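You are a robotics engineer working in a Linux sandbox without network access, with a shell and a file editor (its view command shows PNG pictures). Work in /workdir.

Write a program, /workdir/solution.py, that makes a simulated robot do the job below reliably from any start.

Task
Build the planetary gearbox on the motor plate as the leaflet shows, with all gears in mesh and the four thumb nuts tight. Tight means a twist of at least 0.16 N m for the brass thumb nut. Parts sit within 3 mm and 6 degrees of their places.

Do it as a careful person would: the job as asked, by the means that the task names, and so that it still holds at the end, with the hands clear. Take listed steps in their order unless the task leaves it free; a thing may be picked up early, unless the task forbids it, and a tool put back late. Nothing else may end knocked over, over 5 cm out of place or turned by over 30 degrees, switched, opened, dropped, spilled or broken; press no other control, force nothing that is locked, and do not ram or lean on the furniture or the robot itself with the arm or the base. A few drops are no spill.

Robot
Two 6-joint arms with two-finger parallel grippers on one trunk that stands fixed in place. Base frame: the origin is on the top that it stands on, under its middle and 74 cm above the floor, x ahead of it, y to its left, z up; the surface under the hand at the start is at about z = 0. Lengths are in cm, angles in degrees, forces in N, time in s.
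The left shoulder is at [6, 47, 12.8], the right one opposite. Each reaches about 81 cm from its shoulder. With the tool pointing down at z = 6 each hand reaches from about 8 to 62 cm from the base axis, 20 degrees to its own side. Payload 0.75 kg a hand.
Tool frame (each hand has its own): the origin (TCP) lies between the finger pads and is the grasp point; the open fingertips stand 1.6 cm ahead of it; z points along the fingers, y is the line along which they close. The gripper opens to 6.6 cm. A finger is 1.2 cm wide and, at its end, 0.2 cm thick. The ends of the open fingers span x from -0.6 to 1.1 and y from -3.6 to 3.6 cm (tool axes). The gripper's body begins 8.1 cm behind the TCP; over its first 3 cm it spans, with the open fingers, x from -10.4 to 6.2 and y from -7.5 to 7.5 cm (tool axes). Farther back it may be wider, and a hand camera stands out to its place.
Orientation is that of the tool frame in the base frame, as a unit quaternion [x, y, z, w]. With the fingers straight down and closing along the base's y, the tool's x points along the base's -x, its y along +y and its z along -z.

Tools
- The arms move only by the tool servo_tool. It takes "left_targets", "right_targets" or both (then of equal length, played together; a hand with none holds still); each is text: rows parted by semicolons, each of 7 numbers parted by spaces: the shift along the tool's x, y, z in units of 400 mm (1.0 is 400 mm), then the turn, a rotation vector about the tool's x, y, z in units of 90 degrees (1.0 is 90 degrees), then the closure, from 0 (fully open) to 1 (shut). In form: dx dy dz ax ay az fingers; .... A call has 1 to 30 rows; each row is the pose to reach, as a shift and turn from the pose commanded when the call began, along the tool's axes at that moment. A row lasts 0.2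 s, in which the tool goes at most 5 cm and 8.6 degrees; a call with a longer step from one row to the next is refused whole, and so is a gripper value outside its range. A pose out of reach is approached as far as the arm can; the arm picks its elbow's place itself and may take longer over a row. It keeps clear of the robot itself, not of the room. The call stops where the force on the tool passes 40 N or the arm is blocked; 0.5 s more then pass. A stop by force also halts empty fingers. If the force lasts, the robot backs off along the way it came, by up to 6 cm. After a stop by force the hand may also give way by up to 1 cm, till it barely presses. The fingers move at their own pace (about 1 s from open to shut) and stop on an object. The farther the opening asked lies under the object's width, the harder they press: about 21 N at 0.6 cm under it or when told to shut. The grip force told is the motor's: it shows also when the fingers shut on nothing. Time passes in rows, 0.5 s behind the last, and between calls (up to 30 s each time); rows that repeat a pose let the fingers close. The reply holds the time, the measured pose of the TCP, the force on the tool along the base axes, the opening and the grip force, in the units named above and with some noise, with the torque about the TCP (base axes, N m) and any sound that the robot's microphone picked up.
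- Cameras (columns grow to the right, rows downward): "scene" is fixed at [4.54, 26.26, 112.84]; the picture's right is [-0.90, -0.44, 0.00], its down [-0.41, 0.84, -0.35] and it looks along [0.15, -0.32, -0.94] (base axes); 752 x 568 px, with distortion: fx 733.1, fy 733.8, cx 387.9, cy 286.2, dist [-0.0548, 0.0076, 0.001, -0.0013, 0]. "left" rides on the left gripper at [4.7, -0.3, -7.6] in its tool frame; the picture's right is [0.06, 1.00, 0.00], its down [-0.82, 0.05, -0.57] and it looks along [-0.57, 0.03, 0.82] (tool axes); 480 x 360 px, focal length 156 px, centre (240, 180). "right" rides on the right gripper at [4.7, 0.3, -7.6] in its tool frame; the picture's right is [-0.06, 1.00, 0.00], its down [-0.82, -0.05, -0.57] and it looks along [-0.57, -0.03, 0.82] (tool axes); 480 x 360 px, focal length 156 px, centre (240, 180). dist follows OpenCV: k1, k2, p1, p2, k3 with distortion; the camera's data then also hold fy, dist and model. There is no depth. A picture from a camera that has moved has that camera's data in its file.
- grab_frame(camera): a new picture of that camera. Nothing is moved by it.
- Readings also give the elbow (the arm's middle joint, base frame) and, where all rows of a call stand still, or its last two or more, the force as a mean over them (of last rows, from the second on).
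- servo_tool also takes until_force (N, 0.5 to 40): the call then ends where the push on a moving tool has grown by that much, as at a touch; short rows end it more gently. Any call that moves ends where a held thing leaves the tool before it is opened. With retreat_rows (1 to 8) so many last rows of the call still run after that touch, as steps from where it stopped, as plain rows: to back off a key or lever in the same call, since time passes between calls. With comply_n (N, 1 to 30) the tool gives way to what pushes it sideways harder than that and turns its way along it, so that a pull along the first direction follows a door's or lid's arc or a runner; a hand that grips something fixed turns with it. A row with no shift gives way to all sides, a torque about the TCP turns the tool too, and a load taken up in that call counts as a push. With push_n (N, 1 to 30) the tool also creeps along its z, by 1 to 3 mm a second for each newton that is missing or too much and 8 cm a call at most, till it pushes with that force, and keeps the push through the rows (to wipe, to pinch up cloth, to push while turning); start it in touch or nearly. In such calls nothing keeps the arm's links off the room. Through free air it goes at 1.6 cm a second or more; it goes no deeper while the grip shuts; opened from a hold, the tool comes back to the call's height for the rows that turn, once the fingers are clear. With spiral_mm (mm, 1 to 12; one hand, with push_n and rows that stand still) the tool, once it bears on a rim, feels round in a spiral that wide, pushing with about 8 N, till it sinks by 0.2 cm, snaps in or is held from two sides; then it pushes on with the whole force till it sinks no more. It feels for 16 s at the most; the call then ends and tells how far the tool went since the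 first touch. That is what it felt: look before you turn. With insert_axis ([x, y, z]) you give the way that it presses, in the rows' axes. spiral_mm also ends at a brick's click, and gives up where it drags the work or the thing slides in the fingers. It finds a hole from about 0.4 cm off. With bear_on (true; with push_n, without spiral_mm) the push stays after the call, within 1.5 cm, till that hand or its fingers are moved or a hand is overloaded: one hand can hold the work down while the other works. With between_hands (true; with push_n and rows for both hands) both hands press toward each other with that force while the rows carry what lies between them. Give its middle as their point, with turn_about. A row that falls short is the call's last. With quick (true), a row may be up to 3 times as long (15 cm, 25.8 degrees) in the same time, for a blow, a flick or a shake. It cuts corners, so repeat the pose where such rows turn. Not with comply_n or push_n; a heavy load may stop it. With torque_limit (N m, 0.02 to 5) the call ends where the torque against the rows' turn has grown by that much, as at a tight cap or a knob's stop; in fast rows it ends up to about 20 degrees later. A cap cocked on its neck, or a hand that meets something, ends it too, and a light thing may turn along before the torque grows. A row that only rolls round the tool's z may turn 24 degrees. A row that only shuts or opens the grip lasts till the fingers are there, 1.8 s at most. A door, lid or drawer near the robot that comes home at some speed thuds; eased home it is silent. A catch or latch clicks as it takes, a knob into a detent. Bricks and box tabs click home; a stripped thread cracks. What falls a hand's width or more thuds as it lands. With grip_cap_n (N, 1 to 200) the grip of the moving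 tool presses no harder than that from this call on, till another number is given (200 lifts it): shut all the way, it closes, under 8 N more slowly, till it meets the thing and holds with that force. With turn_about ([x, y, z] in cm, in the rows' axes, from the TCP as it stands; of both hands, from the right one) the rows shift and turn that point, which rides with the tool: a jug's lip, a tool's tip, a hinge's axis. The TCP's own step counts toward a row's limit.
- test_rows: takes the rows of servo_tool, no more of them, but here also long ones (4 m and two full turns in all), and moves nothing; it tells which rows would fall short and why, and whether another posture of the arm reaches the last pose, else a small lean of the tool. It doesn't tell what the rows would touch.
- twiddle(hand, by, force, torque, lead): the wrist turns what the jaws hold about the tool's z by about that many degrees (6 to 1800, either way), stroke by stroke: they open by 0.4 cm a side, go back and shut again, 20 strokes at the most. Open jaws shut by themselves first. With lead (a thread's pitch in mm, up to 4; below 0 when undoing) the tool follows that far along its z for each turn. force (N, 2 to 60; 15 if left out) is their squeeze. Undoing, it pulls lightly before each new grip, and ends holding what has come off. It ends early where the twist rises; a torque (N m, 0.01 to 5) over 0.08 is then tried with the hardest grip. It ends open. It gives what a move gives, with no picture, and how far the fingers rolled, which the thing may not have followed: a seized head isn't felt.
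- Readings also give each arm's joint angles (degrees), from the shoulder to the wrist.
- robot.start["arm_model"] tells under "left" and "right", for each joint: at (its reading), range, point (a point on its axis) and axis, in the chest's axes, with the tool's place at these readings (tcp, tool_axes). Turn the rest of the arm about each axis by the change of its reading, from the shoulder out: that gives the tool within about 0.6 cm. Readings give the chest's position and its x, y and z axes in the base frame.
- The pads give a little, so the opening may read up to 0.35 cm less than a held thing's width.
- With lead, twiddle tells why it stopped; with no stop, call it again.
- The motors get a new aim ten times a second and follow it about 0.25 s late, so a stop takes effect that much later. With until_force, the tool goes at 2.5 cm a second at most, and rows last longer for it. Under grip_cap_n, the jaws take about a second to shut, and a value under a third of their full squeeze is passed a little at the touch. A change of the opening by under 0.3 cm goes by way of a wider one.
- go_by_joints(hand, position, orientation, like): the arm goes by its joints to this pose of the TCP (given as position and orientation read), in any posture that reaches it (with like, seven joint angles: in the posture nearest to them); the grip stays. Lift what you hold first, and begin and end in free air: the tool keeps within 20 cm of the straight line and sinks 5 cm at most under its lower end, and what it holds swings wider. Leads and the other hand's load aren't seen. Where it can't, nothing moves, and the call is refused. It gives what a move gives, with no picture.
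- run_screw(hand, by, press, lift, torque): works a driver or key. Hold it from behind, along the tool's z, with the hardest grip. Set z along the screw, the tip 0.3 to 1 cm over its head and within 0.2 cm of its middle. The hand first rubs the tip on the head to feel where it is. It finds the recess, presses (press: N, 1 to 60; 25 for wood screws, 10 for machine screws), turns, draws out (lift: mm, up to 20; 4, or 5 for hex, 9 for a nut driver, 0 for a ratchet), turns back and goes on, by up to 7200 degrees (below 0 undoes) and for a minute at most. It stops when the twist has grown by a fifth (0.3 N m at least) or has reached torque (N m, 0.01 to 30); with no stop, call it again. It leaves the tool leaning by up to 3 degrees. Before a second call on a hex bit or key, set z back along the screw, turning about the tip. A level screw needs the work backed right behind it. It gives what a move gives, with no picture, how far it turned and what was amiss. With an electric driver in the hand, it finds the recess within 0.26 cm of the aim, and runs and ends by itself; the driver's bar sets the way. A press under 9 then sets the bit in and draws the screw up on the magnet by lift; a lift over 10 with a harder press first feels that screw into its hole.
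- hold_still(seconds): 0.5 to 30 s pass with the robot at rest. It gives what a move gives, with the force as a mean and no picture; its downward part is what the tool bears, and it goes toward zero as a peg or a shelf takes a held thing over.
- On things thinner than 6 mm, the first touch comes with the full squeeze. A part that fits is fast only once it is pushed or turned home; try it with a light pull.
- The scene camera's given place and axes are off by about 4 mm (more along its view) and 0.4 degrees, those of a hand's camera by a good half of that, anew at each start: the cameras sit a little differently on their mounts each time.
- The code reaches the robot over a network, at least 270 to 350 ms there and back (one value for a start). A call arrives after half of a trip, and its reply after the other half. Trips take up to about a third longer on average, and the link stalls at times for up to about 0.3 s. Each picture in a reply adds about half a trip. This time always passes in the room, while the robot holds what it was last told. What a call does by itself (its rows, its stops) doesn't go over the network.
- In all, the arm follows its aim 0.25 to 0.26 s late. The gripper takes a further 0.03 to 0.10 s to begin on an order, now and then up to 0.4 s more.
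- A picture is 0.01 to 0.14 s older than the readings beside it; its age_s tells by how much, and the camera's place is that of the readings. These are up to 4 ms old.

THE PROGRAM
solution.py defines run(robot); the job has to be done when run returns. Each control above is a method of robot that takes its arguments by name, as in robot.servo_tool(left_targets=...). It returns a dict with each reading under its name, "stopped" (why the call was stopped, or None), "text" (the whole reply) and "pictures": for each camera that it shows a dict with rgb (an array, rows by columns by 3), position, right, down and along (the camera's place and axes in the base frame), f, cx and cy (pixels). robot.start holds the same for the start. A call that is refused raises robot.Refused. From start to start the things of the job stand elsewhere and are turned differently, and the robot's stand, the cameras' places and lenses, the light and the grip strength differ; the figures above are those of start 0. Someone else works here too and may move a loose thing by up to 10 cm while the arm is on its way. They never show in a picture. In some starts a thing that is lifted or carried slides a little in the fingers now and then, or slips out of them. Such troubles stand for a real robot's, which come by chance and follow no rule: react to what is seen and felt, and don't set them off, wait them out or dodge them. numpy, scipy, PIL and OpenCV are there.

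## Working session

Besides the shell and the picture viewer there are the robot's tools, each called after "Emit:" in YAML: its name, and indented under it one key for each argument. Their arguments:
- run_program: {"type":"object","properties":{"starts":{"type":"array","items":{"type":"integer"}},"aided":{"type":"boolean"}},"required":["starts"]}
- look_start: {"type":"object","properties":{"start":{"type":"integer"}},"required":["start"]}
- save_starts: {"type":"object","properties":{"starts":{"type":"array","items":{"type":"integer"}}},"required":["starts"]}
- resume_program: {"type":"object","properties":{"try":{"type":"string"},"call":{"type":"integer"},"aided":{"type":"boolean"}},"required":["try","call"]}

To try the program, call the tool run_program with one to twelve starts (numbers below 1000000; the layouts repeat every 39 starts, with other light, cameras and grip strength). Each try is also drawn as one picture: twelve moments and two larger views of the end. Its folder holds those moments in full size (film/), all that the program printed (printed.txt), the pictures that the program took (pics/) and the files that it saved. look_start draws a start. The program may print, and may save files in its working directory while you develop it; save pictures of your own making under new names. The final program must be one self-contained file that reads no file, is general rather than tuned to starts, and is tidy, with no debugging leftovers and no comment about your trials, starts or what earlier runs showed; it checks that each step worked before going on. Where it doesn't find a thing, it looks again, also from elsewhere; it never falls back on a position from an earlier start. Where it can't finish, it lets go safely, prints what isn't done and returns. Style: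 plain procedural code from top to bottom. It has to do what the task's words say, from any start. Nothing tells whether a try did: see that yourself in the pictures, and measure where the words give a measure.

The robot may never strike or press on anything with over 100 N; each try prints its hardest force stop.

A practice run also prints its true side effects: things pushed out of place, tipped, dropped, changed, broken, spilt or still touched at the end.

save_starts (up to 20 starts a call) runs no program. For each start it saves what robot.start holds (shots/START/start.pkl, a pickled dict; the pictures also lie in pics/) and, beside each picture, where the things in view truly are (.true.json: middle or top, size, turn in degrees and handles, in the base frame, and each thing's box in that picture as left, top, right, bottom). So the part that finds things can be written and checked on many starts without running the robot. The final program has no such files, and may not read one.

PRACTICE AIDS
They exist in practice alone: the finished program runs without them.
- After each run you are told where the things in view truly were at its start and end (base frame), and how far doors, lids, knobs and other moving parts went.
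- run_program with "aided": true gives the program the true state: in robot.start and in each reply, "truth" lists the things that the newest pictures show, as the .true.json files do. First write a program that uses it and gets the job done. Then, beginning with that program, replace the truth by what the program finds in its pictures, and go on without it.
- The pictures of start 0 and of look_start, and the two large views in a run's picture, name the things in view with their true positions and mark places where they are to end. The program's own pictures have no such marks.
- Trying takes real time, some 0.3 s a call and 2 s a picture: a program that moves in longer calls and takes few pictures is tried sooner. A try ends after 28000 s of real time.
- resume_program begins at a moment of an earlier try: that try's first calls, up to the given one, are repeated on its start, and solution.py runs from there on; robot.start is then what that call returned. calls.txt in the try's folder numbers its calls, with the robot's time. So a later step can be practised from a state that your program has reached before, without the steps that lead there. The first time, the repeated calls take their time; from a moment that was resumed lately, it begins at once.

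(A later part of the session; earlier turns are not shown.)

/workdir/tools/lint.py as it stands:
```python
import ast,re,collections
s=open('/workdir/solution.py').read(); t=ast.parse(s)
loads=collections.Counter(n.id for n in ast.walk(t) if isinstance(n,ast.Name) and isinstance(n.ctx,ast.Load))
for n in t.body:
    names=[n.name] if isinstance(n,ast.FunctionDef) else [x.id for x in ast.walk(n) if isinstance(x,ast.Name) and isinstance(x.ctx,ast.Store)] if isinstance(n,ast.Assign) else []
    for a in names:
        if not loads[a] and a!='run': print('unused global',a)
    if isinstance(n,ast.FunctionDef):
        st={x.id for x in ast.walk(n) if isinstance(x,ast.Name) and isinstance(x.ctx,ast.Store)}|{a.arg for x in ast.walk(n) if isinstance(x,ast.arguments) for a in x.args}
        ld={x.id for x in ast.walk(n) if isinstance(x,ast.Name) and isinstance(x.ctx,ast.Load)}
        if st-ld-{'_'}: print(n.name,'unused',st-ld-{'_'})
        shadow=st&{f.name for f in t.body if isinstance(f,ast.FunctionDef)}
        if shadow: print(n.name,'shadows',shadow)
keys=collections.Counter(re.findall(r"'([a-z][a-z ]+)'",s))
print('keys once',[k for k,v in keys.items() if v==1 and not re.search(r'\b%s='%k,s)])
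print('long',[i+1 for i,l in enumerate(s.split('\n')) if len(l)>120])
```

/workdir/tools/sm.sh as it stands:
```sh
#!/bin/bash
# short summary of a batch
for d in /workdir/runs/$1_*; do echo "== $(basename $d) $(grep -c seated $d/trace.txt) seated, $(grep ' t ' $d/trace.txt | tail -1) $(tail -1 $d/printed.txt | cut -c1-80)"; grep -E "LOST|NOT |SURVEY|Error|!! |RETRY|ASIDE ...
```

Emit:
run_program:
  starts: [151,154,155,156,157,158,159,160,161,162,163,164]
  aided: true

```text
start 151: the program ran to its end; ended at 1291 s after 611 calls; force stops 0; side effects: none; picture: runs/048_start151/film.png
truly, at the start (base frame, cm): sun gear middle [44.5, 7.2, 1.7], turned 67.0 degrees; planet bearing middle [39.4, -13.0, 0.6], turned -138.0 degrees; planet gear middle [40.8, -4.2, 1.2], turned 160.0 degrees; pin spacer middle [16.3, -5.5, 1.3], turned 60.0 degrees; planet bearing middle [16.7, -0.6, 0.6], turned 137.0 degrees; planet gear middle [6.5, -9.9, 1.2], turned 145.0 degrees; pin spacer middle [21.4, -17.5, 1.3], turned -10.0 degrees; planet bearing middle [41.6, 17.1, 0.6], turned 26.0 degrees; planet gear middle [30.7, -8.2, 1.2], turned -54.0 degrees; pin spacer middle [37.8, 9.3, 1.3], turned 147.0 degrees; planet bearing middle [24.2, -13.2, 0.6], turned -139.0 degrees; planet gear middle [33.8, -25.4, 1.2], turned 15.0 degrees; pin spacer middle [28.9, -1.7, 1.3], turned 134.0 degrees; ring gear middle [14.4, 29.7, 1.2], turned -31.0 degrees; cross brace middle [33.7, 27.3, 0.5], turned -7.0 degrees; brass thumb nut middle [18.8, 55.7, 0.9], turned -163.0 degrees
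truly, at the end (base frame, cm): sun gear middle [28.5, 10.0, 7.6], turned 32.0 degrees; planet gear middle [31.2, 7.5, 7.1], turned 175.0 degrees; planet gear middle [31.1, 12.7, 7.1], turned 166.0 degrees; planet gear middle [25.8, 12.6, 7.1], turned -63.0 degrees; pin spacer middle [31.1, 12.7, 8.4], turned -86.0 degrees; planet gear middle [25.9, 7.4, 7.1], turned 45.0 degrees; ring gear middle [28.5, 10.0, 7.0], turned -25.0 degrees; cross brace middle [28.5, 10.0, 10.2], turned -44.0 degrees; brass thumb nut middle [31.1, 12.7, 11.5], turned 68.0 degrees; brass thumb nut middle [31.1, 7.4, 11.5], turned 173.0 degrees; brass thumb nut middle [25.8, 12.7, 11.5], turned 68.0 degrees; brass thumb nut middle [25.8, 7.4, 11.5], turned 179.0 degrees; clamp nut middle [22.0, -44.0, 8.4], turned -90.0 degrees; fan guard middle [22.0, -52.0, 6.2], turned -90.0 degrees; cooling fan middle [22.0, -52.0, 5.9], turned -90.0 degrees; clamp nut middle [22.0, -60.0, 8.4], turned -90.0 degrees
The gearbox is built and its four nuts are tight.

start 154: the program ran to its end; ended at 1256 s after 599 calls; force stops 0; side effects: none; picture: runs/048_start154/film.png
truly, at the start (base frame, cm): sun gear middle [44.8, 7.9, 1.7], turned 134.0 degrees; planet bearing middle [17.3, 6.2, 0.6], turned -16.0 degrees; planet gear middle [45.6, -24.1, 1.2], turned 180.0 degrees; pin spacer middle [46.4, -17.9, 1.3], turned 168.0 degrees; planet bearing middle [29.5, -4.5, 0.6], turned 24.0 degrees; planet gear middle [36.1, -14.8, 1.2], turned -70.0 degrees; pin spacer middle [16.4, -19.7, 1.3], turned 51.0 degrees; planet bearing middle [43.8, 2.4, 0.6], turned 155.0 degrees; planet gear middle [26.3, -11.9, 1.2], turned 79.0 degrees; pin spacer middle [21.8, -18.6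, 1.3], turned 58.0 degrees; planet bearing middle [39.2, 25.8, 0.6], turned -166.0 degrees; planet gear middle [15.6, -3.7, 1.2], turned 180.0 degrees; pin spacer middle [36.7, -4.3, 1.3], turned -117.0 degrees; ring gear middle [12.3, 24.8, 1.2], turned 178.0 degrees; cross brace middle [44.0, 46.1, 0.5], turned 121.0 degrees; brass thumb nut middle [26.9, 33.3, 0.9], turned 158.0 degrees
truly, at the end (base frame, cm): sun gear middle [33.5, 10.0, 7.6], turned -144.0 degrees; planet gear middle [36.1, 12.6, 7.1], turned 160.0 degrees; pin spacer middle [36.1, 12.6, 8.4], turned -169.0 degrees; planet gear middle [30.9, 7.4, 7.1], turned -58.0 degrees; planet gear middle [30.9, 12.6, 7.1], turned 70.0 degrees; planet gear middle [36.1, 7.4, 7.1], turned -146.0 degrees; ring gear middle [33.6, 10.1, 7.0], turned 176.0 degrees; cross brace middle [33.5, 10.0, 10.2], turned 45.0 degrees; brass thumb nut middle [36.2, 12.7, 11.5], turned 88.0 degrees; brass thumb nut middle [30.8, 7.3, 11.5], turned 126.0 degrees; brass thumb nut middle [36.2, 7.3, 11.5], turned 166.0 degrees; brass thumb nut middle [30.8, 12.7, 11.5], turned 21.0 degrees; clamp nut middle [27.0, -44.0, 8.4], turned -90.0 degrees; fan guard middle [27.0, -52.0, 6.2], turned -90.0 degrees; cooling fan middle [27.0, -52.0, 5.9], turned -90.0 degrees; clamp nut middle [27.0, -60.0, 8.4], turned -90.0 degrees
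The gearbox is built and its four nuts are tight.

start 155: the program ran to its end; ended at 1241 s after 596 calls; force stops 0; side effects: none; picture: runs/048_start155/film.png
truly, at the start (base frame, cm): sun gear middle [46.6, 1.8, 1.7], turned 81.0 degrees; planet bearing middle [40.9, -23.7, 0.6], turned -20.0 degrees; planet gear middle [25.6, -29.7, 1.2], turned 111.0 degrees; pin spacer middle [31.5, -16.0, 1.3], turned -107.0 degrees; planet bearing middle [44.7, 8.5, 0.6], turned 126.0 degrees; planet gear middle [12.9, -30.3, 1.2], turned 120.0 degrees; pin spacer middle [40.3, -19.3, 1.3], turned 76.0 degrees; planet bearing middle [20.4, -37.3, 0.6], turned 140.0 degrees; planet gear middle [18.7, -2.7, 1.2], turned -16.0 degrees; pin spacer middle [36.7, -12.0, 1.3], turned -109.0 degrees; planet bearing middle [45.4, -15.4, 0.6], turned 155.0 degrees; planet gear middle [32.9, -42.6, 1.2], turned 51.0 degrees; pin spacer middle [23.6, -12.7, 1.3], turned -126.0 degrees; ring gear middle [16.0, 23.9, 1.2], turned -25.0 degrees; cross brace middle [42.2, 19.1, 0.5], turned -47.0 degrees; brass thumb nut middle [22.1, 4.3, 0.9], turned -123.0 degrees
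truly, at the end (base frame, cm): sun gear middle [33.5, 0.0, 7.6], turned 45.0 degrees; planet gear middle [30.9, -2.7, 7.1], turned 97.0 degrees; pin spacer middle [36.1, -2.7, 8.4], turned -113.0 degrees; planet gear middle [36.1, -2.6, 7.1], turned 27.0 degrees; pin spacer middle [30.8, -2.7, 8.4], turned 95.0 degrees; planet gear middle [30.8, 2.6, 7.1], turned 7.0 degrees; pin spacer middle [36.1, 2.6, 8.4], turned -97.0 degrees; planet gear middle [36.1, 2.7, 7.1], turned 56.0 degrees; ring gear middle [33.5, 0.0, 7.0], turned -36.0 degrees; cross brace middle [33.5, 0.0, 10.2], turned -135.0 degrees; brass thumb nut middle [30.8, -2.6, 11.5], turned 124.0 degrees; brass thumb nut middle [36.2, 2.7, 11.5], turned 17.0 degrees; brass thumb nut middle [36.2, -2.6, 11.5], turned -97.0 degrees; brass thumb nut middle [30.8, 2.7, 11.5], turned -109.0 degrees; clamp nut middle [27.0, -54.0, 8.4], turned -90.0 degrees; fan guard middle [27.0, -62.0, 6.2], turned -90.0 degrees
The gearbox is built and its four nuts are tight.

start 156: the program ran to its end; ended at 1337 s after 642 calls; force stops 0; side effects: none; picture: runs/048_start156/film.png
truly, at the start (base frame, cm): sun gear middle [7.6, -20.8, 1.7], turned -109.0 degrees; planet bearing middle [49.7, -0.4, 0.6], turned -67.0 degrees; planet gear middle [16.9, 4.9, 1.2], turned -68.0 degrees; pin spacer middle [30.1, -26.7, 1.3], turned -9.0 degrees; planet bearing middle [44.4, -1.0, 0.6], turned 26.0 degrees; planet gear middle [40.8, 7.0, 1.2], turned -8.0 degrees; pin spacer middle [22.3, -1.1, 1.3], turned 153.0 degrees; planet bearing middle [58.1, -35.8, 0.6], turned -2.0 degrees; planet gear middle [32.0, -37.7, 1.2], turned -160.0 degrees; pin spacer middle [20.0, -15.5, 1.3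], turned -156.0 degrees; planet bearing middle [49.0, -33.0, 0.6], turned -15.0 degrees; planet gear middle [49.2, -19.0, 1.2], turned -79.0 degrees; pin spacer middle [9.8, -12.2, 1.3], turned 152.0 degrees; ring gear middle [29.0, 16.6, 1.2], turned -91.0 degrees; cross brace middle [45.0, 18.4, 0.5], turned -42.0 degrees; brass thumb nut middle [21.1, -5.3, 0.9], turned -71.0 degrees
truly, at the end (base frame, cm): sun gear middle [33.5, -5.0, 7.6], turned -102.0 degrees; planet gear middle [31.0, -7.7, 7.1], turned -104.0 degrees; planet gear middle [30.9, -2.4, 7.1], turned 25.0 degrees; planet gear middle [36.1, -2.4, 7.1], turned -147.0 degrees; planet gear middle [36.2, -7.6, 7.1], turned 105.0 degrees; ring gear middle [33.6, -5.0, 7.0], turned -37.0 degrees; cross brace middle [33.5, -5.0, 10.2], turned -135.0 degrees; brass thumb nut middle [30.9, -7.6, 11.5], turned 167.0 degrees; brass thumb nut middle [36.2, -7.6, 11.5], turned 164.0 degrees; brass thumb nut middle [36.2, -2.3, 11.5], turned 24.0 degrees; brass thumb nut middle [30.8, -2.3, 11.5], turned -133.0 degrees; clamp nut middle [27.0, -59.0, 8.4], turned -90.0 degrees; burnt stepper driver middle [23.5, -49.5, 1.2], turned -76.0 degrees; gear motor middle [23.5, 49.0, 0.9], turned -70.0 degrees; fan guard middle [27.0, -67.0, 6.2], turned -90.0 degrees; cooling fan middle [27.0, -67.0, 5.9], turned -90.0 degrees
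The gearbox is built and its four nuts are tight.

start 157: the program ran to its end; ended at 1305 s after 622 calls; force stops 0; side effects: none; picture: runs/048_start157/film.png
truly, at the start (base frame, cm): sun gear middle [21.4, -9.9, 1.7], turned -155.0 degrees; planet bearing middle [16.8, -21.9, 0.6], turned -16.0 degrees; planet gear middle [12.1, -5.4, 1.2], turned -129.0 degrees; pin spacer middle [40.5, -13.8, 1.3], turned 67.0 degrees; planet bearing middle [13.7, -34.3, 0.6], turned 51.0 degrees; planet gear middle [33.9, -13.7, 1.2], turned -102.0 degrees; pin spacer middle [50.7, -27.0, 1.3], turned -114.0 degrees; planet bearing middle [33.4, 15.3, 0.6], turned -48.0 degrees; planet gear middle [31.3, -35.8, 1.2], turned 122.0 degrees; pin spacer middle [47.1, -14.7, 1.3], turned 160.0 degrees; planet bearing middle [44.5, -25.7, 0.6], turned -63.0 degrees; planet gear middle [46.6, -3.4, 1.2], turned -66.0 degrees; pin spacer middle [55.4, -28.7, 1.3], turned 81.0 degrees; ring gear middle [17.9, 18.1, 1.2], turned -166.0 degrees; cross brace middle [44.2, 19.2, 0.5], turned 78.0 degrees; brass thumb nut middle [40.3, 32.4, 0.9], turned -24.0 degrees
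truly, at the end (base frame, cm): sun gear middle [33.5, 0.0, 7.6], turned -128.0 degrees; planet gear middle [30.9, 2.6, 7.1], turned -118.0 degrees; planet gear middle [30.9, -2.7, 7.1], turned -109.0 degrees; planet gear middle [36.2, -2.6, 7.1], turned 84.0 degrees; planet gear middle [36.1, 2.7, 7.1], turned -47.0 degrees; ring gear middle [33.5, 0.1, 7.0], turned -173.0 degrees; cross brace middle [33.5, 0.0, 10.2], turned 45.0 degrees; brass thumb nut middle [30.8, 2.7, 11.5], turned -40.0 degrees; brass thumb nut middle [36.2, 2.7, 11.5], turned 45.0 degrees; brass thumb nut middle [36.2, -2.6, 11.5], turned -81.0 degrees; brass thumb nut middle [30.8, -2.6, 11.5], turned -92.0 degrees; clamp nut middle [27.0, -54.0, 8.4], turned -90.0 degrees; fan guard middle [27.0, -62.0, 6.2], turned -90.0 degrees; cooling fan middle [27.0, -62.0, 5.9], turned -90.0 degrees; burnt stepper driver middle [23.5, -44.5, 1.2], turned -76.0 degrees; fan deck middle [27.0, -62.0, 4.8], turned -90.0 degrees
The gearbox is built and its four nuts are tight.

start 158: the program ran to its end; ended at 1310 s after 629 calls; force stops 0; side effects: none; picture: runs/048_start158/film.png
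truly, at the start (base frame, cm): sun gear middle [34.2, -29.5, 1.7], turned 80.0 degrees; planet bearing middle [27.5, -16.0, 0.6], turned -174.0 degrees; planet gear middle [10.2, 0.9, 1.2], turned 71.0 degrees; pin spacer middle [32.7, -20.0, 1.3], turned -85.0 degrees; planet bearing middle [21.1, 0.8, 0.6], turned 140.0 degrees; planet gear middle [47.2, -29.8, 1.2], turned -170.0 degrees; pin spacer middle [21.0, -28.7, 1.3], turned -6.0 degrees; planet bearing middle [12.1, -20.8, 0.6], turned 116.0 degrees; planet gear middle [12.2, -10.7, 1.2], turned 61.0 degrees; pin spacer middle [29.7, -35.8, 1.3], turned -178.0 degrees; planet bearing middle [49.1, 6.5, 0.6], turned -75.0 degrees; planet gear middle [42.5, -18.3, 1.2], turned 152.0 degrees; pin spacer middle [14.6, -24.8, 1.3], turned -14.0 degrees; ring gear middle [26.3, 22.9, 1.2], turned -89.0 degrees; cross brace middle [43.5, 16.6, 0.5], turned -178.0 degrees; brass thumb nut middle [59.1, 27.4, 0.9], turned -176.0 degrees
truly, at the end (base frame, cm): sun gear middle [33.5, 0.0, 7.6], turned 138.0 degrees; planet gear middle [30.8, 2.6, 7.1], turned -178.0 degrees; planet gear middle [36.1, 2.7, 7.1], turned -145.0 degrees; planet gear middle [30.9, -2.6, 7.1], turned 34.0 degrees; planet gear middle [36.2, -2.6, 7.1], turned 107.0 degrees; ring gear middle [33.5, 0.1, 7.0], turned -112.0 degrees; cross brace middle [33.5, 0.0, 10.2], turned 135.0 degrees; brass thumb nut middle [30.8, -2.7, 11.5], turned 1.0 degrees; brass thumb nut middle [30.8, 2.7, 11.5], turned -77.0 degrees; brass thumb nut middle [36.2, -2.7, 11.5], turned 54.0 degrees; brass thumb nut middle [36.2, 2.7, 11.5], turned -91.0 degrees; clamp nut middle [27.0, -54.0, 8.4], turned -90.0 degrees; fan guard middle [27.0, -62.0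, 6.2], turned -90.0 degrees; cooling fan middle [27.0, -62.0, 5.9], turned -90.0 degrees; burnt stepper driver middle [23.5, -44.5, 1.2], turned -76.0 degrees; fan deck middle [27.0, -62.0, 4.8], turned -90.0 degrees
The gearbox is built and its four nuts are tight.

start 159: the program ran to its end; ended at 1381 s after 672 calls; force stops 0; side effects: none; picture: runs/048_start159/film.png
truly, at the start (base frame, cm): sun gear middle [14.5, -9.7, 1.7], turned 154.0 degrees; planet bearing middle [23.5, -40.4, 0.6], turned 128.0 degrees; planet gear middle [19.2, 19.1, 1.2], turned -21.0 degrees; pin spacer middle [21.2, -11.0, 1.3], turned -40.0 degrees; planet bearing middle [57.9, -24.2, 0.6], turned 146.0 degrees; planet gear middle [10.1, 5.3, 1.2], turned -61.0 degrees; pin spacer middle [34.0, -23.1, 1.3], turned 74.0 degrees; planet bearing middle [24.0, -22.4, 0.6], turned -38.0 degrees; planet gear middle [-0.3, -19.2, 1.2], turned 115.0 degrees; pin spacer middle [38.9, -20.9, 1.3], turned -151.0 degrees; planet bearing middle [42.9, -25.0, 0.6], turned 166.0 degrees; planet gear middle [31.7, -16.0, 1.2], turned 92.0 degrees; pin spacer middle [6.7, -21.0, 1.3], turned -4.0 degrees; ring gear middle [24.1, 33.6, 1.2], turned 0.0 degrees; cross brace middle [41.0, 0.1, 0.5], turned -12.0 degrees; brass thumb nut middle [7.1, 33.9, 0.9], turned 50.0 degrees
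truly, at the end (base frame, cm): sun gear middle [28.5, 5.0, 7.6], turned 162.0 degrees; planet gear middle [31.1, 2.4, 7.1], turned -13.0 degrees; planet gear middle [31.0, 7.7, 7.1], turned -1.0 degrees; pin spacer middle [25.9, 7.7, 8.4], turned 85.0 degrees; planet gear middle [25.8, 7.6, 7.1], turned 130.0 degrees; pin spacer middle [31.1, 7.7, 8.4], turned -143.0 degrees; planet gear middle [25.9, 2.4, 7.1], turned 77.0 degrees; pin spacer middle [25.9, 2.4, 8.4], turned -31.0 degrees; ring gear middle [28.4, 5.0, 7.0], turned -35.0 degrees; cross brace middle [28.5, 5.0, 10.2], turned 45.0 degrees; brass thumb nut middle [25.8, 2.4, 11.5], turned 35.0 degrees; brass thumb nut middle [31.1, 7.7, 11.5], turned -81.0 degrees; brass thumb nut middle [25.8, 7.7, 11.5], turned 178.0 degrees; brass thumb nut middle [31.2, 2.4, 11.5], turned 124.0 degrees; clamp nut middle [22.0, -49.0, 8.4], turned -90.0 degrees; fan guard middle [22.0, -57.0, 6.2], turned -90.0 degrees
truly, parts that move: teal kit box right lid wing turns from 90 (shut) to 0 (open) degrees: 0 at the start, 0 to 0 on the way, 0 at the end
The gearbox is built and its four nuts are tight.

start 160: the program ran to its end; ended at 1342 s after 644 calls; force stops 0; side effects: none; picture: runs/048_start160/film.png
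truly, at the start (base frame, cm): sun gear middle [30.1, -10.7, 1.7], turned -116.0 degrees; planet bearing middle [21.5, -28.4, 0.6], turned -17.0 degrees; planet gear middle [13.0, -5.2, 1.2], turned -12.0 degrees; pin spacer middle [31.6, -21.4, 1.3], turned -124.0 degrees; planet bearing middle [11.6, -22.2, 0.6], turned -18.0 degrees; planet gear middle [20.2, -14.6, 1.2], turned 135.0 degrees; pin spacer middle [40.0, -8.7, 1.3], turned -18.0 degrees; planet bearing middle [5.8, -28.5, 0.6], turned -101.0 degrees; planet gear middle [42.3, -2.7, 1.2], turned -140.0 degrees; pin spacer middle [34.1, -32.9, 1.3], turned 43.0 degrees; planet bearing middle [39.5, -12.3, 0.6], turned 176.0 degrees; planet gear middle [51.1, -26.1, 1.2], turned 168.0 degrees; pin spacer middle [27.2, -28.4, 1.3], turned 75.0 degrees; ring gear middle [5.0, 16.0, 1.2], turned 113.0 degrees; cross brace middle [36.2, 22.0, 0.5], turned 169.0 degrees; brass thumb nut middle [35.4, 38.6, 0.9], turned 67.0 degrees
truly, at the end (base frame, cm): sun gear middle [28.5, 5.0, 7.6], turned -80.0 degrees; planet gear middle [31.2, 2.4, 7.1], turned 9.0 degrees; planet gear middle [25.9, 2.4, 7.1], turned 99.0 degrees; pin spacer middle [31.1, 7.6, 8.4], turned -8.0 degrees; planet gear middle [25.8, 7.6, 7.1], turned -149.0 degrees; planet gear middle [31.0, 7.7, 7.1], turned -179.0 degrees; ring gear middle [28.5, 5.0, 7.0], turned 100.0 degrees; cross brace middle [28.5, 5.0, 10.2], turned 135.0 degrees; brass thumb nut middle [25.8, 7.7, 11.5], turned 41.0 degrees; brass thumb nut middle [25.8, 2.4, 11.5], turned -149.0 degrees; brass thumb nut middle [31.2, 2.4, 11.5], turned 7.0 degrees; brass thumb nut middle [31.1, 7.7, 11.5], turned -151.0 degrees; clamp nut middle [22.0, -49.0, 8.4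], turned -90.0 degrees; fan guard middle [22.0, -57.0, 6.2], turned -90.0 degrees; cooling fan middle [22.0, -57.0, 5.9], turned -90.0 degrees; fan deck middle [22.0, -57.0, 4.8], turned -90.0 degrees
The gearbox is built and its four nuts are tight.

start 161: the program ran to its end; ended at 1205 s after 574 calls; force stops 0; side effects: none; picture: runs/048_start161/film.png
truly, at the start (base frame, cm): sun gear middle [35.4, -18.3, 1.7], turned -172.0 degrees; planet bearing middle [47.1, -11.3, 0.6], turned -115.0 degrees; planet gear middle [44.3, -36.1, 1.2], turned -99.0 degrees; pin spacer middle [25.4, -12.8, 1.3], turned -55.0 degrees; planet bearing middle [44.8, -27.5, 0.6], turned 134.0 degrees; planet gear middle [27.2, -22.3, 1.2], turned -1.0 degrees; pin spacer middle [36.7, -31.2, 1.3], turned 161.0 degrees; planet bearing middle [33.9, -35.9, 0.6], turned -59.0 degrees; planet gear middle [19.2, -12.5, 1.2], turned 118.0 degrees; pin spacer middle [48.8, -21.6, 1.3], turned 63.0 degrees; planet bearing middle [30.0, -29.7, 0.6], turned -64.0 degrees; planet gear middle [45.9, 2.5, 1.2], turned -118.0 degrees; pin spacer middle [47.0, -17.7, 1.3], turned 116.0 degrees; ring gear middle [22.5, 19.9, 1.2], turned -50.0 degrees; cross brace middle [39.4, 35.6, 0.5], turned -178.0 degrees; brass thumb nut middle [10.8, 33.4, 0.9], turned -144.0 degrees
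truly, at the end (base frame, cm): sun gear middle [33.5, 0.0, 7.6], turned -122.0 degrees; planet gear middle [30.9, 2.6, 7.1], turned -24.0 degrees; pin spacer middle [36.1, -2.6, 8.4], turned -87.0 degrees; planet gear middle [36.1, -2.6, 7.1], turned 79.0 degrees; planet gear middle [30.9, -2.7, 7.1], turned 89.0 degrees; pin spacer middle [36.1, 2.6, 8.4], turned 62.0 degrees; planet gear middle [36.1, 2.6, 7.1], turned 104.0 degrees; pin spacer middle [30.8, 2.6, 8.4], turned 171.0 degrees; ring gear middle [33.6, 0.0, 7.0], turned -70.0 degrees; cross brace middle [33.5, 0.0, 10.2], turned 135.0 degrees; brass thumb nut middle [36.2, 2.7, 11.5], turned -171.0 degrees; brass thumb nut middle [30.8, -2.7, 11.5], turned 160.0 degrees; brass thumb nut middle [36.2, -2.7, 11.5], turned 141.0 degrees; brass thumb nut middle [30.8, 2.7, 11.5], turned 107.0 degrees; clamp nut middle [27.0, -54.0, 8.4], turned -90.0 degrees; fan guard middle [27.0, -62.0, 6.2], turned -90.0 degrees
The gearbox is built and its four nuts are tight.

start 162: the program ran to its end; ended at 1453 s after 695 calls; force stops 0; side effects: none; picture: runs/048_start162/film.png
truly, at the start (base frame, cm): sun gear middle [42.7, -14.7, 1.7], turned 109.0 degrees; planet bearing middle [18.2, 7.2, 0.6], turned 112.0 degrees; planet gear middle [0.0, -16.8, 1.2], turned 83.0 degrees; pin spacer middle [9.0, -16.4, 1.3], turned 144.0 degrees; planet bearing middle [16.6, -3.2, 0.6], turned 174.0 degrees; planet gear middle [19.4, -10.0, 1.2], turned 9.0 degrees; pin spacer middle [17.6, 0.4, 1.3], turned -147.0 degrees; planet bearing middle [40.4, -0.8, 0.6], turned 69.0 degrees; planet gear middle [31.6, -19.1, 1.2], turned -30.0 degrees; pin spacer middle [52.8, -20.5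, 1.3], turned 75.0 degrees; planet bearing middle [25.8, -34.2, 0.6], turned -74.0 degrees; planet gear middle [17.2, -26.1, 1.2], turned 25.0 degrees; pin spacer middle [34.8, -34.6, 1.3], turned 38.0 degrees; ring gear middle [19.2, 22.8, 1.2], turned 92.0 degrees; cross brace middle [36.4, 27.2, 0.5], turned -57.0 degrees; brass thumb nut middle [21.4, 35.4, 0.9], turned 152.0 degrees
truly, at the end (base frame, cm): sun gear middle [28.5, 5.0, 7.6], turned 158.0 degrees; planet gear middle [31.1, 7.7, 7.1], turned 82.0 degrees; pin spacer middle [31.2, 2.4, 8.4], turned 123.0 degrees; planet gear middle [25.8, 7.6, 7.1], turned 31.0 degrees; pin spacer middle [31.1, 7.7, 8.4], turned 170.0 degrees; planet gear middle [31.1, 2.4, 7.1], turned 50.0 degrees; pin spacer middle [25.8, 7.7, 8.4], turned 152.0 degrees; planet gear middle [25.9, 2.4, 7.1], turned -1.0 degrees; ring gear middle [28.4, 5.0, 7.0], turned 85.0 degrees; cross brace middle [28.5, 5.0, 10.2], turned -135.0 degrees; brass thumb nut middle [25.8, 7.7, 11.5], turned 152.0 degrees; brass thumb nut middle [25.8, 2.4, 11.5], turned 92.0 degrees; brass thumb nut middle [31.2, 2.4, 11.5], turned -119.0 degrees; brass thumb nut middle [31.1, 7.7, 11.5], turned -144.0 degrees; clamp nut middle [22.0, -49.0, 8.4], turned -90.0 degrees; fan guard middle [22.0, -57.0, 6.2], turned -90.0 degrees
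The gearbox is built and its four nuts are tight.

start 163: the program ran to its end; ended at 1350 s after 672 calls; force stops 0; side effects: none; picture: runs/048_start163/film.png
truly, at the start (base frame, cm): sun gear middle [27.2, -14.1, 1.7], turned -97.0 degrees; planet bearing middle [43.0, -5.6, 0.6], turned -101.0 degrees; planet gear middle [46.8, 9.1, 1.2], turned -13.0 degrees; pin spacer middle [24.5, -19.1, 1.3], turned 10.0 degrees; planet bearing middle [28.7, 1.3, 0.6], turned 140.0 degrees; planet gear middle [53.5, -15.3, 1.2], turned -29.0 degrees; pin spacer middle [20.8, 3.8, 1.3], turned 177.0 degrees; planet bearing middle [47.4, -3.5, 0.6], turned -129.0 degrees; planet gear middle [40.2, -23.5, 1.2], turned -84.0 degrees; pin spacer middle [22.8, 9.3, 1.3], turned -142.0 degrees; planet bearing middle [16.5, 6.0, 0.6], turned -60.0 degrees; planet gear middle [11.8, -8.8, 1.2], turned 9.0 degrees; pin spacer middle [23.2, -1.5, 1.3], turned -40.0 degrees; ring gear middle [10.0, 20.6, 1.2], turned -137.0 degrees; cross brace middle [41.8, 34.2, 0.5], turned 14.0 degrees; brass thumb nut middle [58.1, 39.4, 0.9], turned -133.0 degrees
truly, at the end (base frame, cm): sun gear middle [33.5, 15.0, 7.6], turned -75.0 degrees; planet gear middle [30.8, 17.6, 7.1], turned 6.0 degrees; planet gear middle [36.0, 17.6, 7.1], turned -23.0 degrees; pin spacer middle [36.2, 17.6, 8.4], turned -158.0 degrees; planet gear middle [30.9, 12.4, 7.1], turned -83.0 degrees; planet gear middle [36.2, 12.4, 7.1], turned 49.0 degrees; ring gear middle [33.5, 15.1, 7.0], turned -126.0 degrees; cross brace middle [33.5, 15.0, 10.2], turned -45.0 degrees; brass thumb nut middle [30.8, 12.3, 11.5], turned 62.0 degrees; brass thumb nut middle [36.2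, 12.3, 11.5], turned 9.0 degrees; brass thumb nut middle [36.2, 17.7, 11.5], turned 131.0 degrees; brass thumb nut middle [30.8, 17.7, 11.5], turned -151.0 degrees; clamp nut middle [27.0, -55.0, 8.4], turned -90.0 degrees; fan guard middle [27.0, -47.0, 6.2], turned -90.0 degrees; cooling fan middle [27.0, -47.0, 5.9], turned -90.0 degrees; clamp nut middle [27.0, -39.0, 8.4], turned -90.0 degrees
The gearbox is built and its four nuts are tight.

start 164: the program ran to its end; ended at 1387 s after 671 calls; force stops 0; side effects: none; picture: runs/048_start164/film.png
truly, at the start (base frame, cm): sun gear middle [28.6, -16.3, 1.7], turned -12.0 degrees; planet bearing middle [32.6, -25.5, 0.6], turned 52.0 degrees; planet gear middle [39.4, -11.1, 1.2], turned 180.0 degrees; pin spacer middle [41.4, -28.6, 1.3], turned 158.0 degrees; planet bearing middle [38.4, -17.3, 0.6], turned 16.0 degrees; planet gear middle [47.8, 14.4, 1.2], turned 83.0 degrees; pin spacer middle [8.6, -15.9, 1.3], turned 152.0 degrees; planet bearing middle [24.0, -24.9, 0.6], turned 15.0 degrees; planet gear middle [11.8, -27.4, 1.2], turned -27.0 degrees; pin spacer middle [41.6, -35.9, 1.3], turned -115.0 degrees; planet bearing middle [34.1, -17.4, 0.6], turned 112.0 degrees; planet gear middle [47.6, -3.7, 1.2], turned 173.0 degrees; pin spacer middle [49.3, 8.2, 1.3], turned -173.0 degrees; ring gear middle [30.1, 27.8, 1.2], turned -103.0 degrees; cross brace middle [15.4, 5.3, 0.5], turned 177.0 degrees; brass thumb nut middle [16.4, 23.4, 0.9], turned 71.0 degrees
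truly, at the end (base frame, cm): sun gear middle [33.5, 5.0, 7.6], turned 28.0 degrees; planet gear middle [36.2, 2.5, 7.1], turned -123.0 degrees; planet gear middle [30.8, 7.6, 7.1], turned 179.0 degrees; planet gear middle [30.9, 2.4, 7.1], turned -53.0 degrees; pin spacer middle [36.2, 7.7, 8.4], turned -50.0 degrees; planet gear middle [36.1, 7.7, 7.1], turned 148.0 degrees; ring gear middle [33.5, 4.9, 7.0], turned -145.0 degrees; cross brace middle [33.5, 5.0, 10.2], turned 135.0 degrees; brass thumb nut middle [30.8, 7.7, 11.5], turned 96.0 degrees; brass thumb nut middle [30.8, 2.4, 11.5], turned 21.0 degrees; brass thumb nut middle [36.1, 7.7, 11.5], turned -106.0 degrees; brass thumb nut middle [36.2, 2.4, 11.5], turned -133.0 degrees; clamp nut middle [27.0, -49.0, 8.4], turned -90.0 degrees; fan guard middle [27.0, -57.0, 6.2], turned -90.0 degrees; cooling fan middle [27.0, -57.0, 5.9], turned -90.0 degrees; fan deck middle [27.0, -57.0, 4.8], turned -90.0 degrees
The gearbox is built and its four nuts are tight.
```

```bash
cd /workdir; tools/sm.sh 048 110 5 | cut -c1-112; grep -h twists runs/04[78]_*/trace.txt | sed 's/.*\[//; s/\]//' | awk '{print $(NF-1)}' | sort -n | awk '{a[NR]=$1} END{print NR, a[1], a[int(NR/2)], a[NR]}'
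```

```text
== 048_start151 19 seated,  555 t 1152.9 The gearbox is built and its four nuts are tight.
 342    NOT THERE
== 048_start154 19 seated,  544 t 1119.5 The gearbox is built and its four nuts are tight.
== 048_start155 19 seated,  539 t 1104.3 The gearbox is built and its four nuts are tight.
== 048_start156 19 seated,  582 t 1190.1 The gearbox is built and its four nuts are tight.
 253    CAUGHT 3.45
== 048_start157 19 seated,  567 t 1165.1 The gearbox is built and its four nuts are tight.
 321    NOT THERE
== 048_start158 19 seated,  569 t 1161.0 The gearbox is built and its four nuts are tight.
 473    NOT HELD 0.0
 537    NOT THERE
 546    NOT THERE
 552 ASIDE
== 048_start159 20 seated,  612 t 1236.0 The gearbox is built and its four nuts are tight.
 146    RETRY bearing True None 0.13173376297589057
 555 SURVEY
== 048_start160 19 seated,  589 t 1208.2 The gearbox is built and its four nuts are tight.
 192    CAUGHT 3.33
 281    NOT HELD 0.0
 566 !!  stopped in row 9 (left hand): the held thing left the tool;  {}
 566 LOST nut [55.65 28.98 22.64] 0.0
 581 !!  None {'left hand out of reach, approached as far as the arm can': 'row 15 (row 15: joint 5 at its end
== 048_start161 19 seated,  515 t 1059.5 The gearbox is built and its four nuts are tight.
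== 048_start162 19 seated,  638 t 1318.3 The gearbox is built and its four nuts are tight.
 334    NOT THERE close
 346    NOT THERE
 353 SURVEY
 399    NOT THERE
== 048_start163 19 seated,  615 t 1217.3 The gearbox is built and its four nuts are tight.
 107    NOT THERE
 251    CAUGHT 3.34
== 048_start164 19 seated,  612 t 1240.9 The gearbox is built and its four nuts are tight.
  72    NOT THERE
 479    NOT HELD 1.18
 542    NOT THERE
 548    NOT THERE
 556 ASIDE
92 0.22 0.27 0.31
```

```bash
cd /workdir && cat final.sh && ./final.sh && python tools/lint.py && wc -l solution.py && cp solution.py solution_049.py && grep -n "say(\|open(\|pickle\|truth" solution.py | head
```

```text
#!/bin/bash
cd /workdir; cat src/[a-h]_*.py | grep -vE '^\s*say\(' > solution.py; python -m py_compile solution.py && wc -l solution.py
1891 solution.py
keys once ['down', 'along', 'point', 'chest position', 'stopped', 'out of reach', 'rgb', 'cx', 'cy', 'fy', 's view where the arm', 's edges lie on the picture', 's pose in the tool', 'ij', 's frame the gearbox doesn', 't there as listed or isn', 's foot is off its seat', 'torque']
long []
1891 solution.py
```

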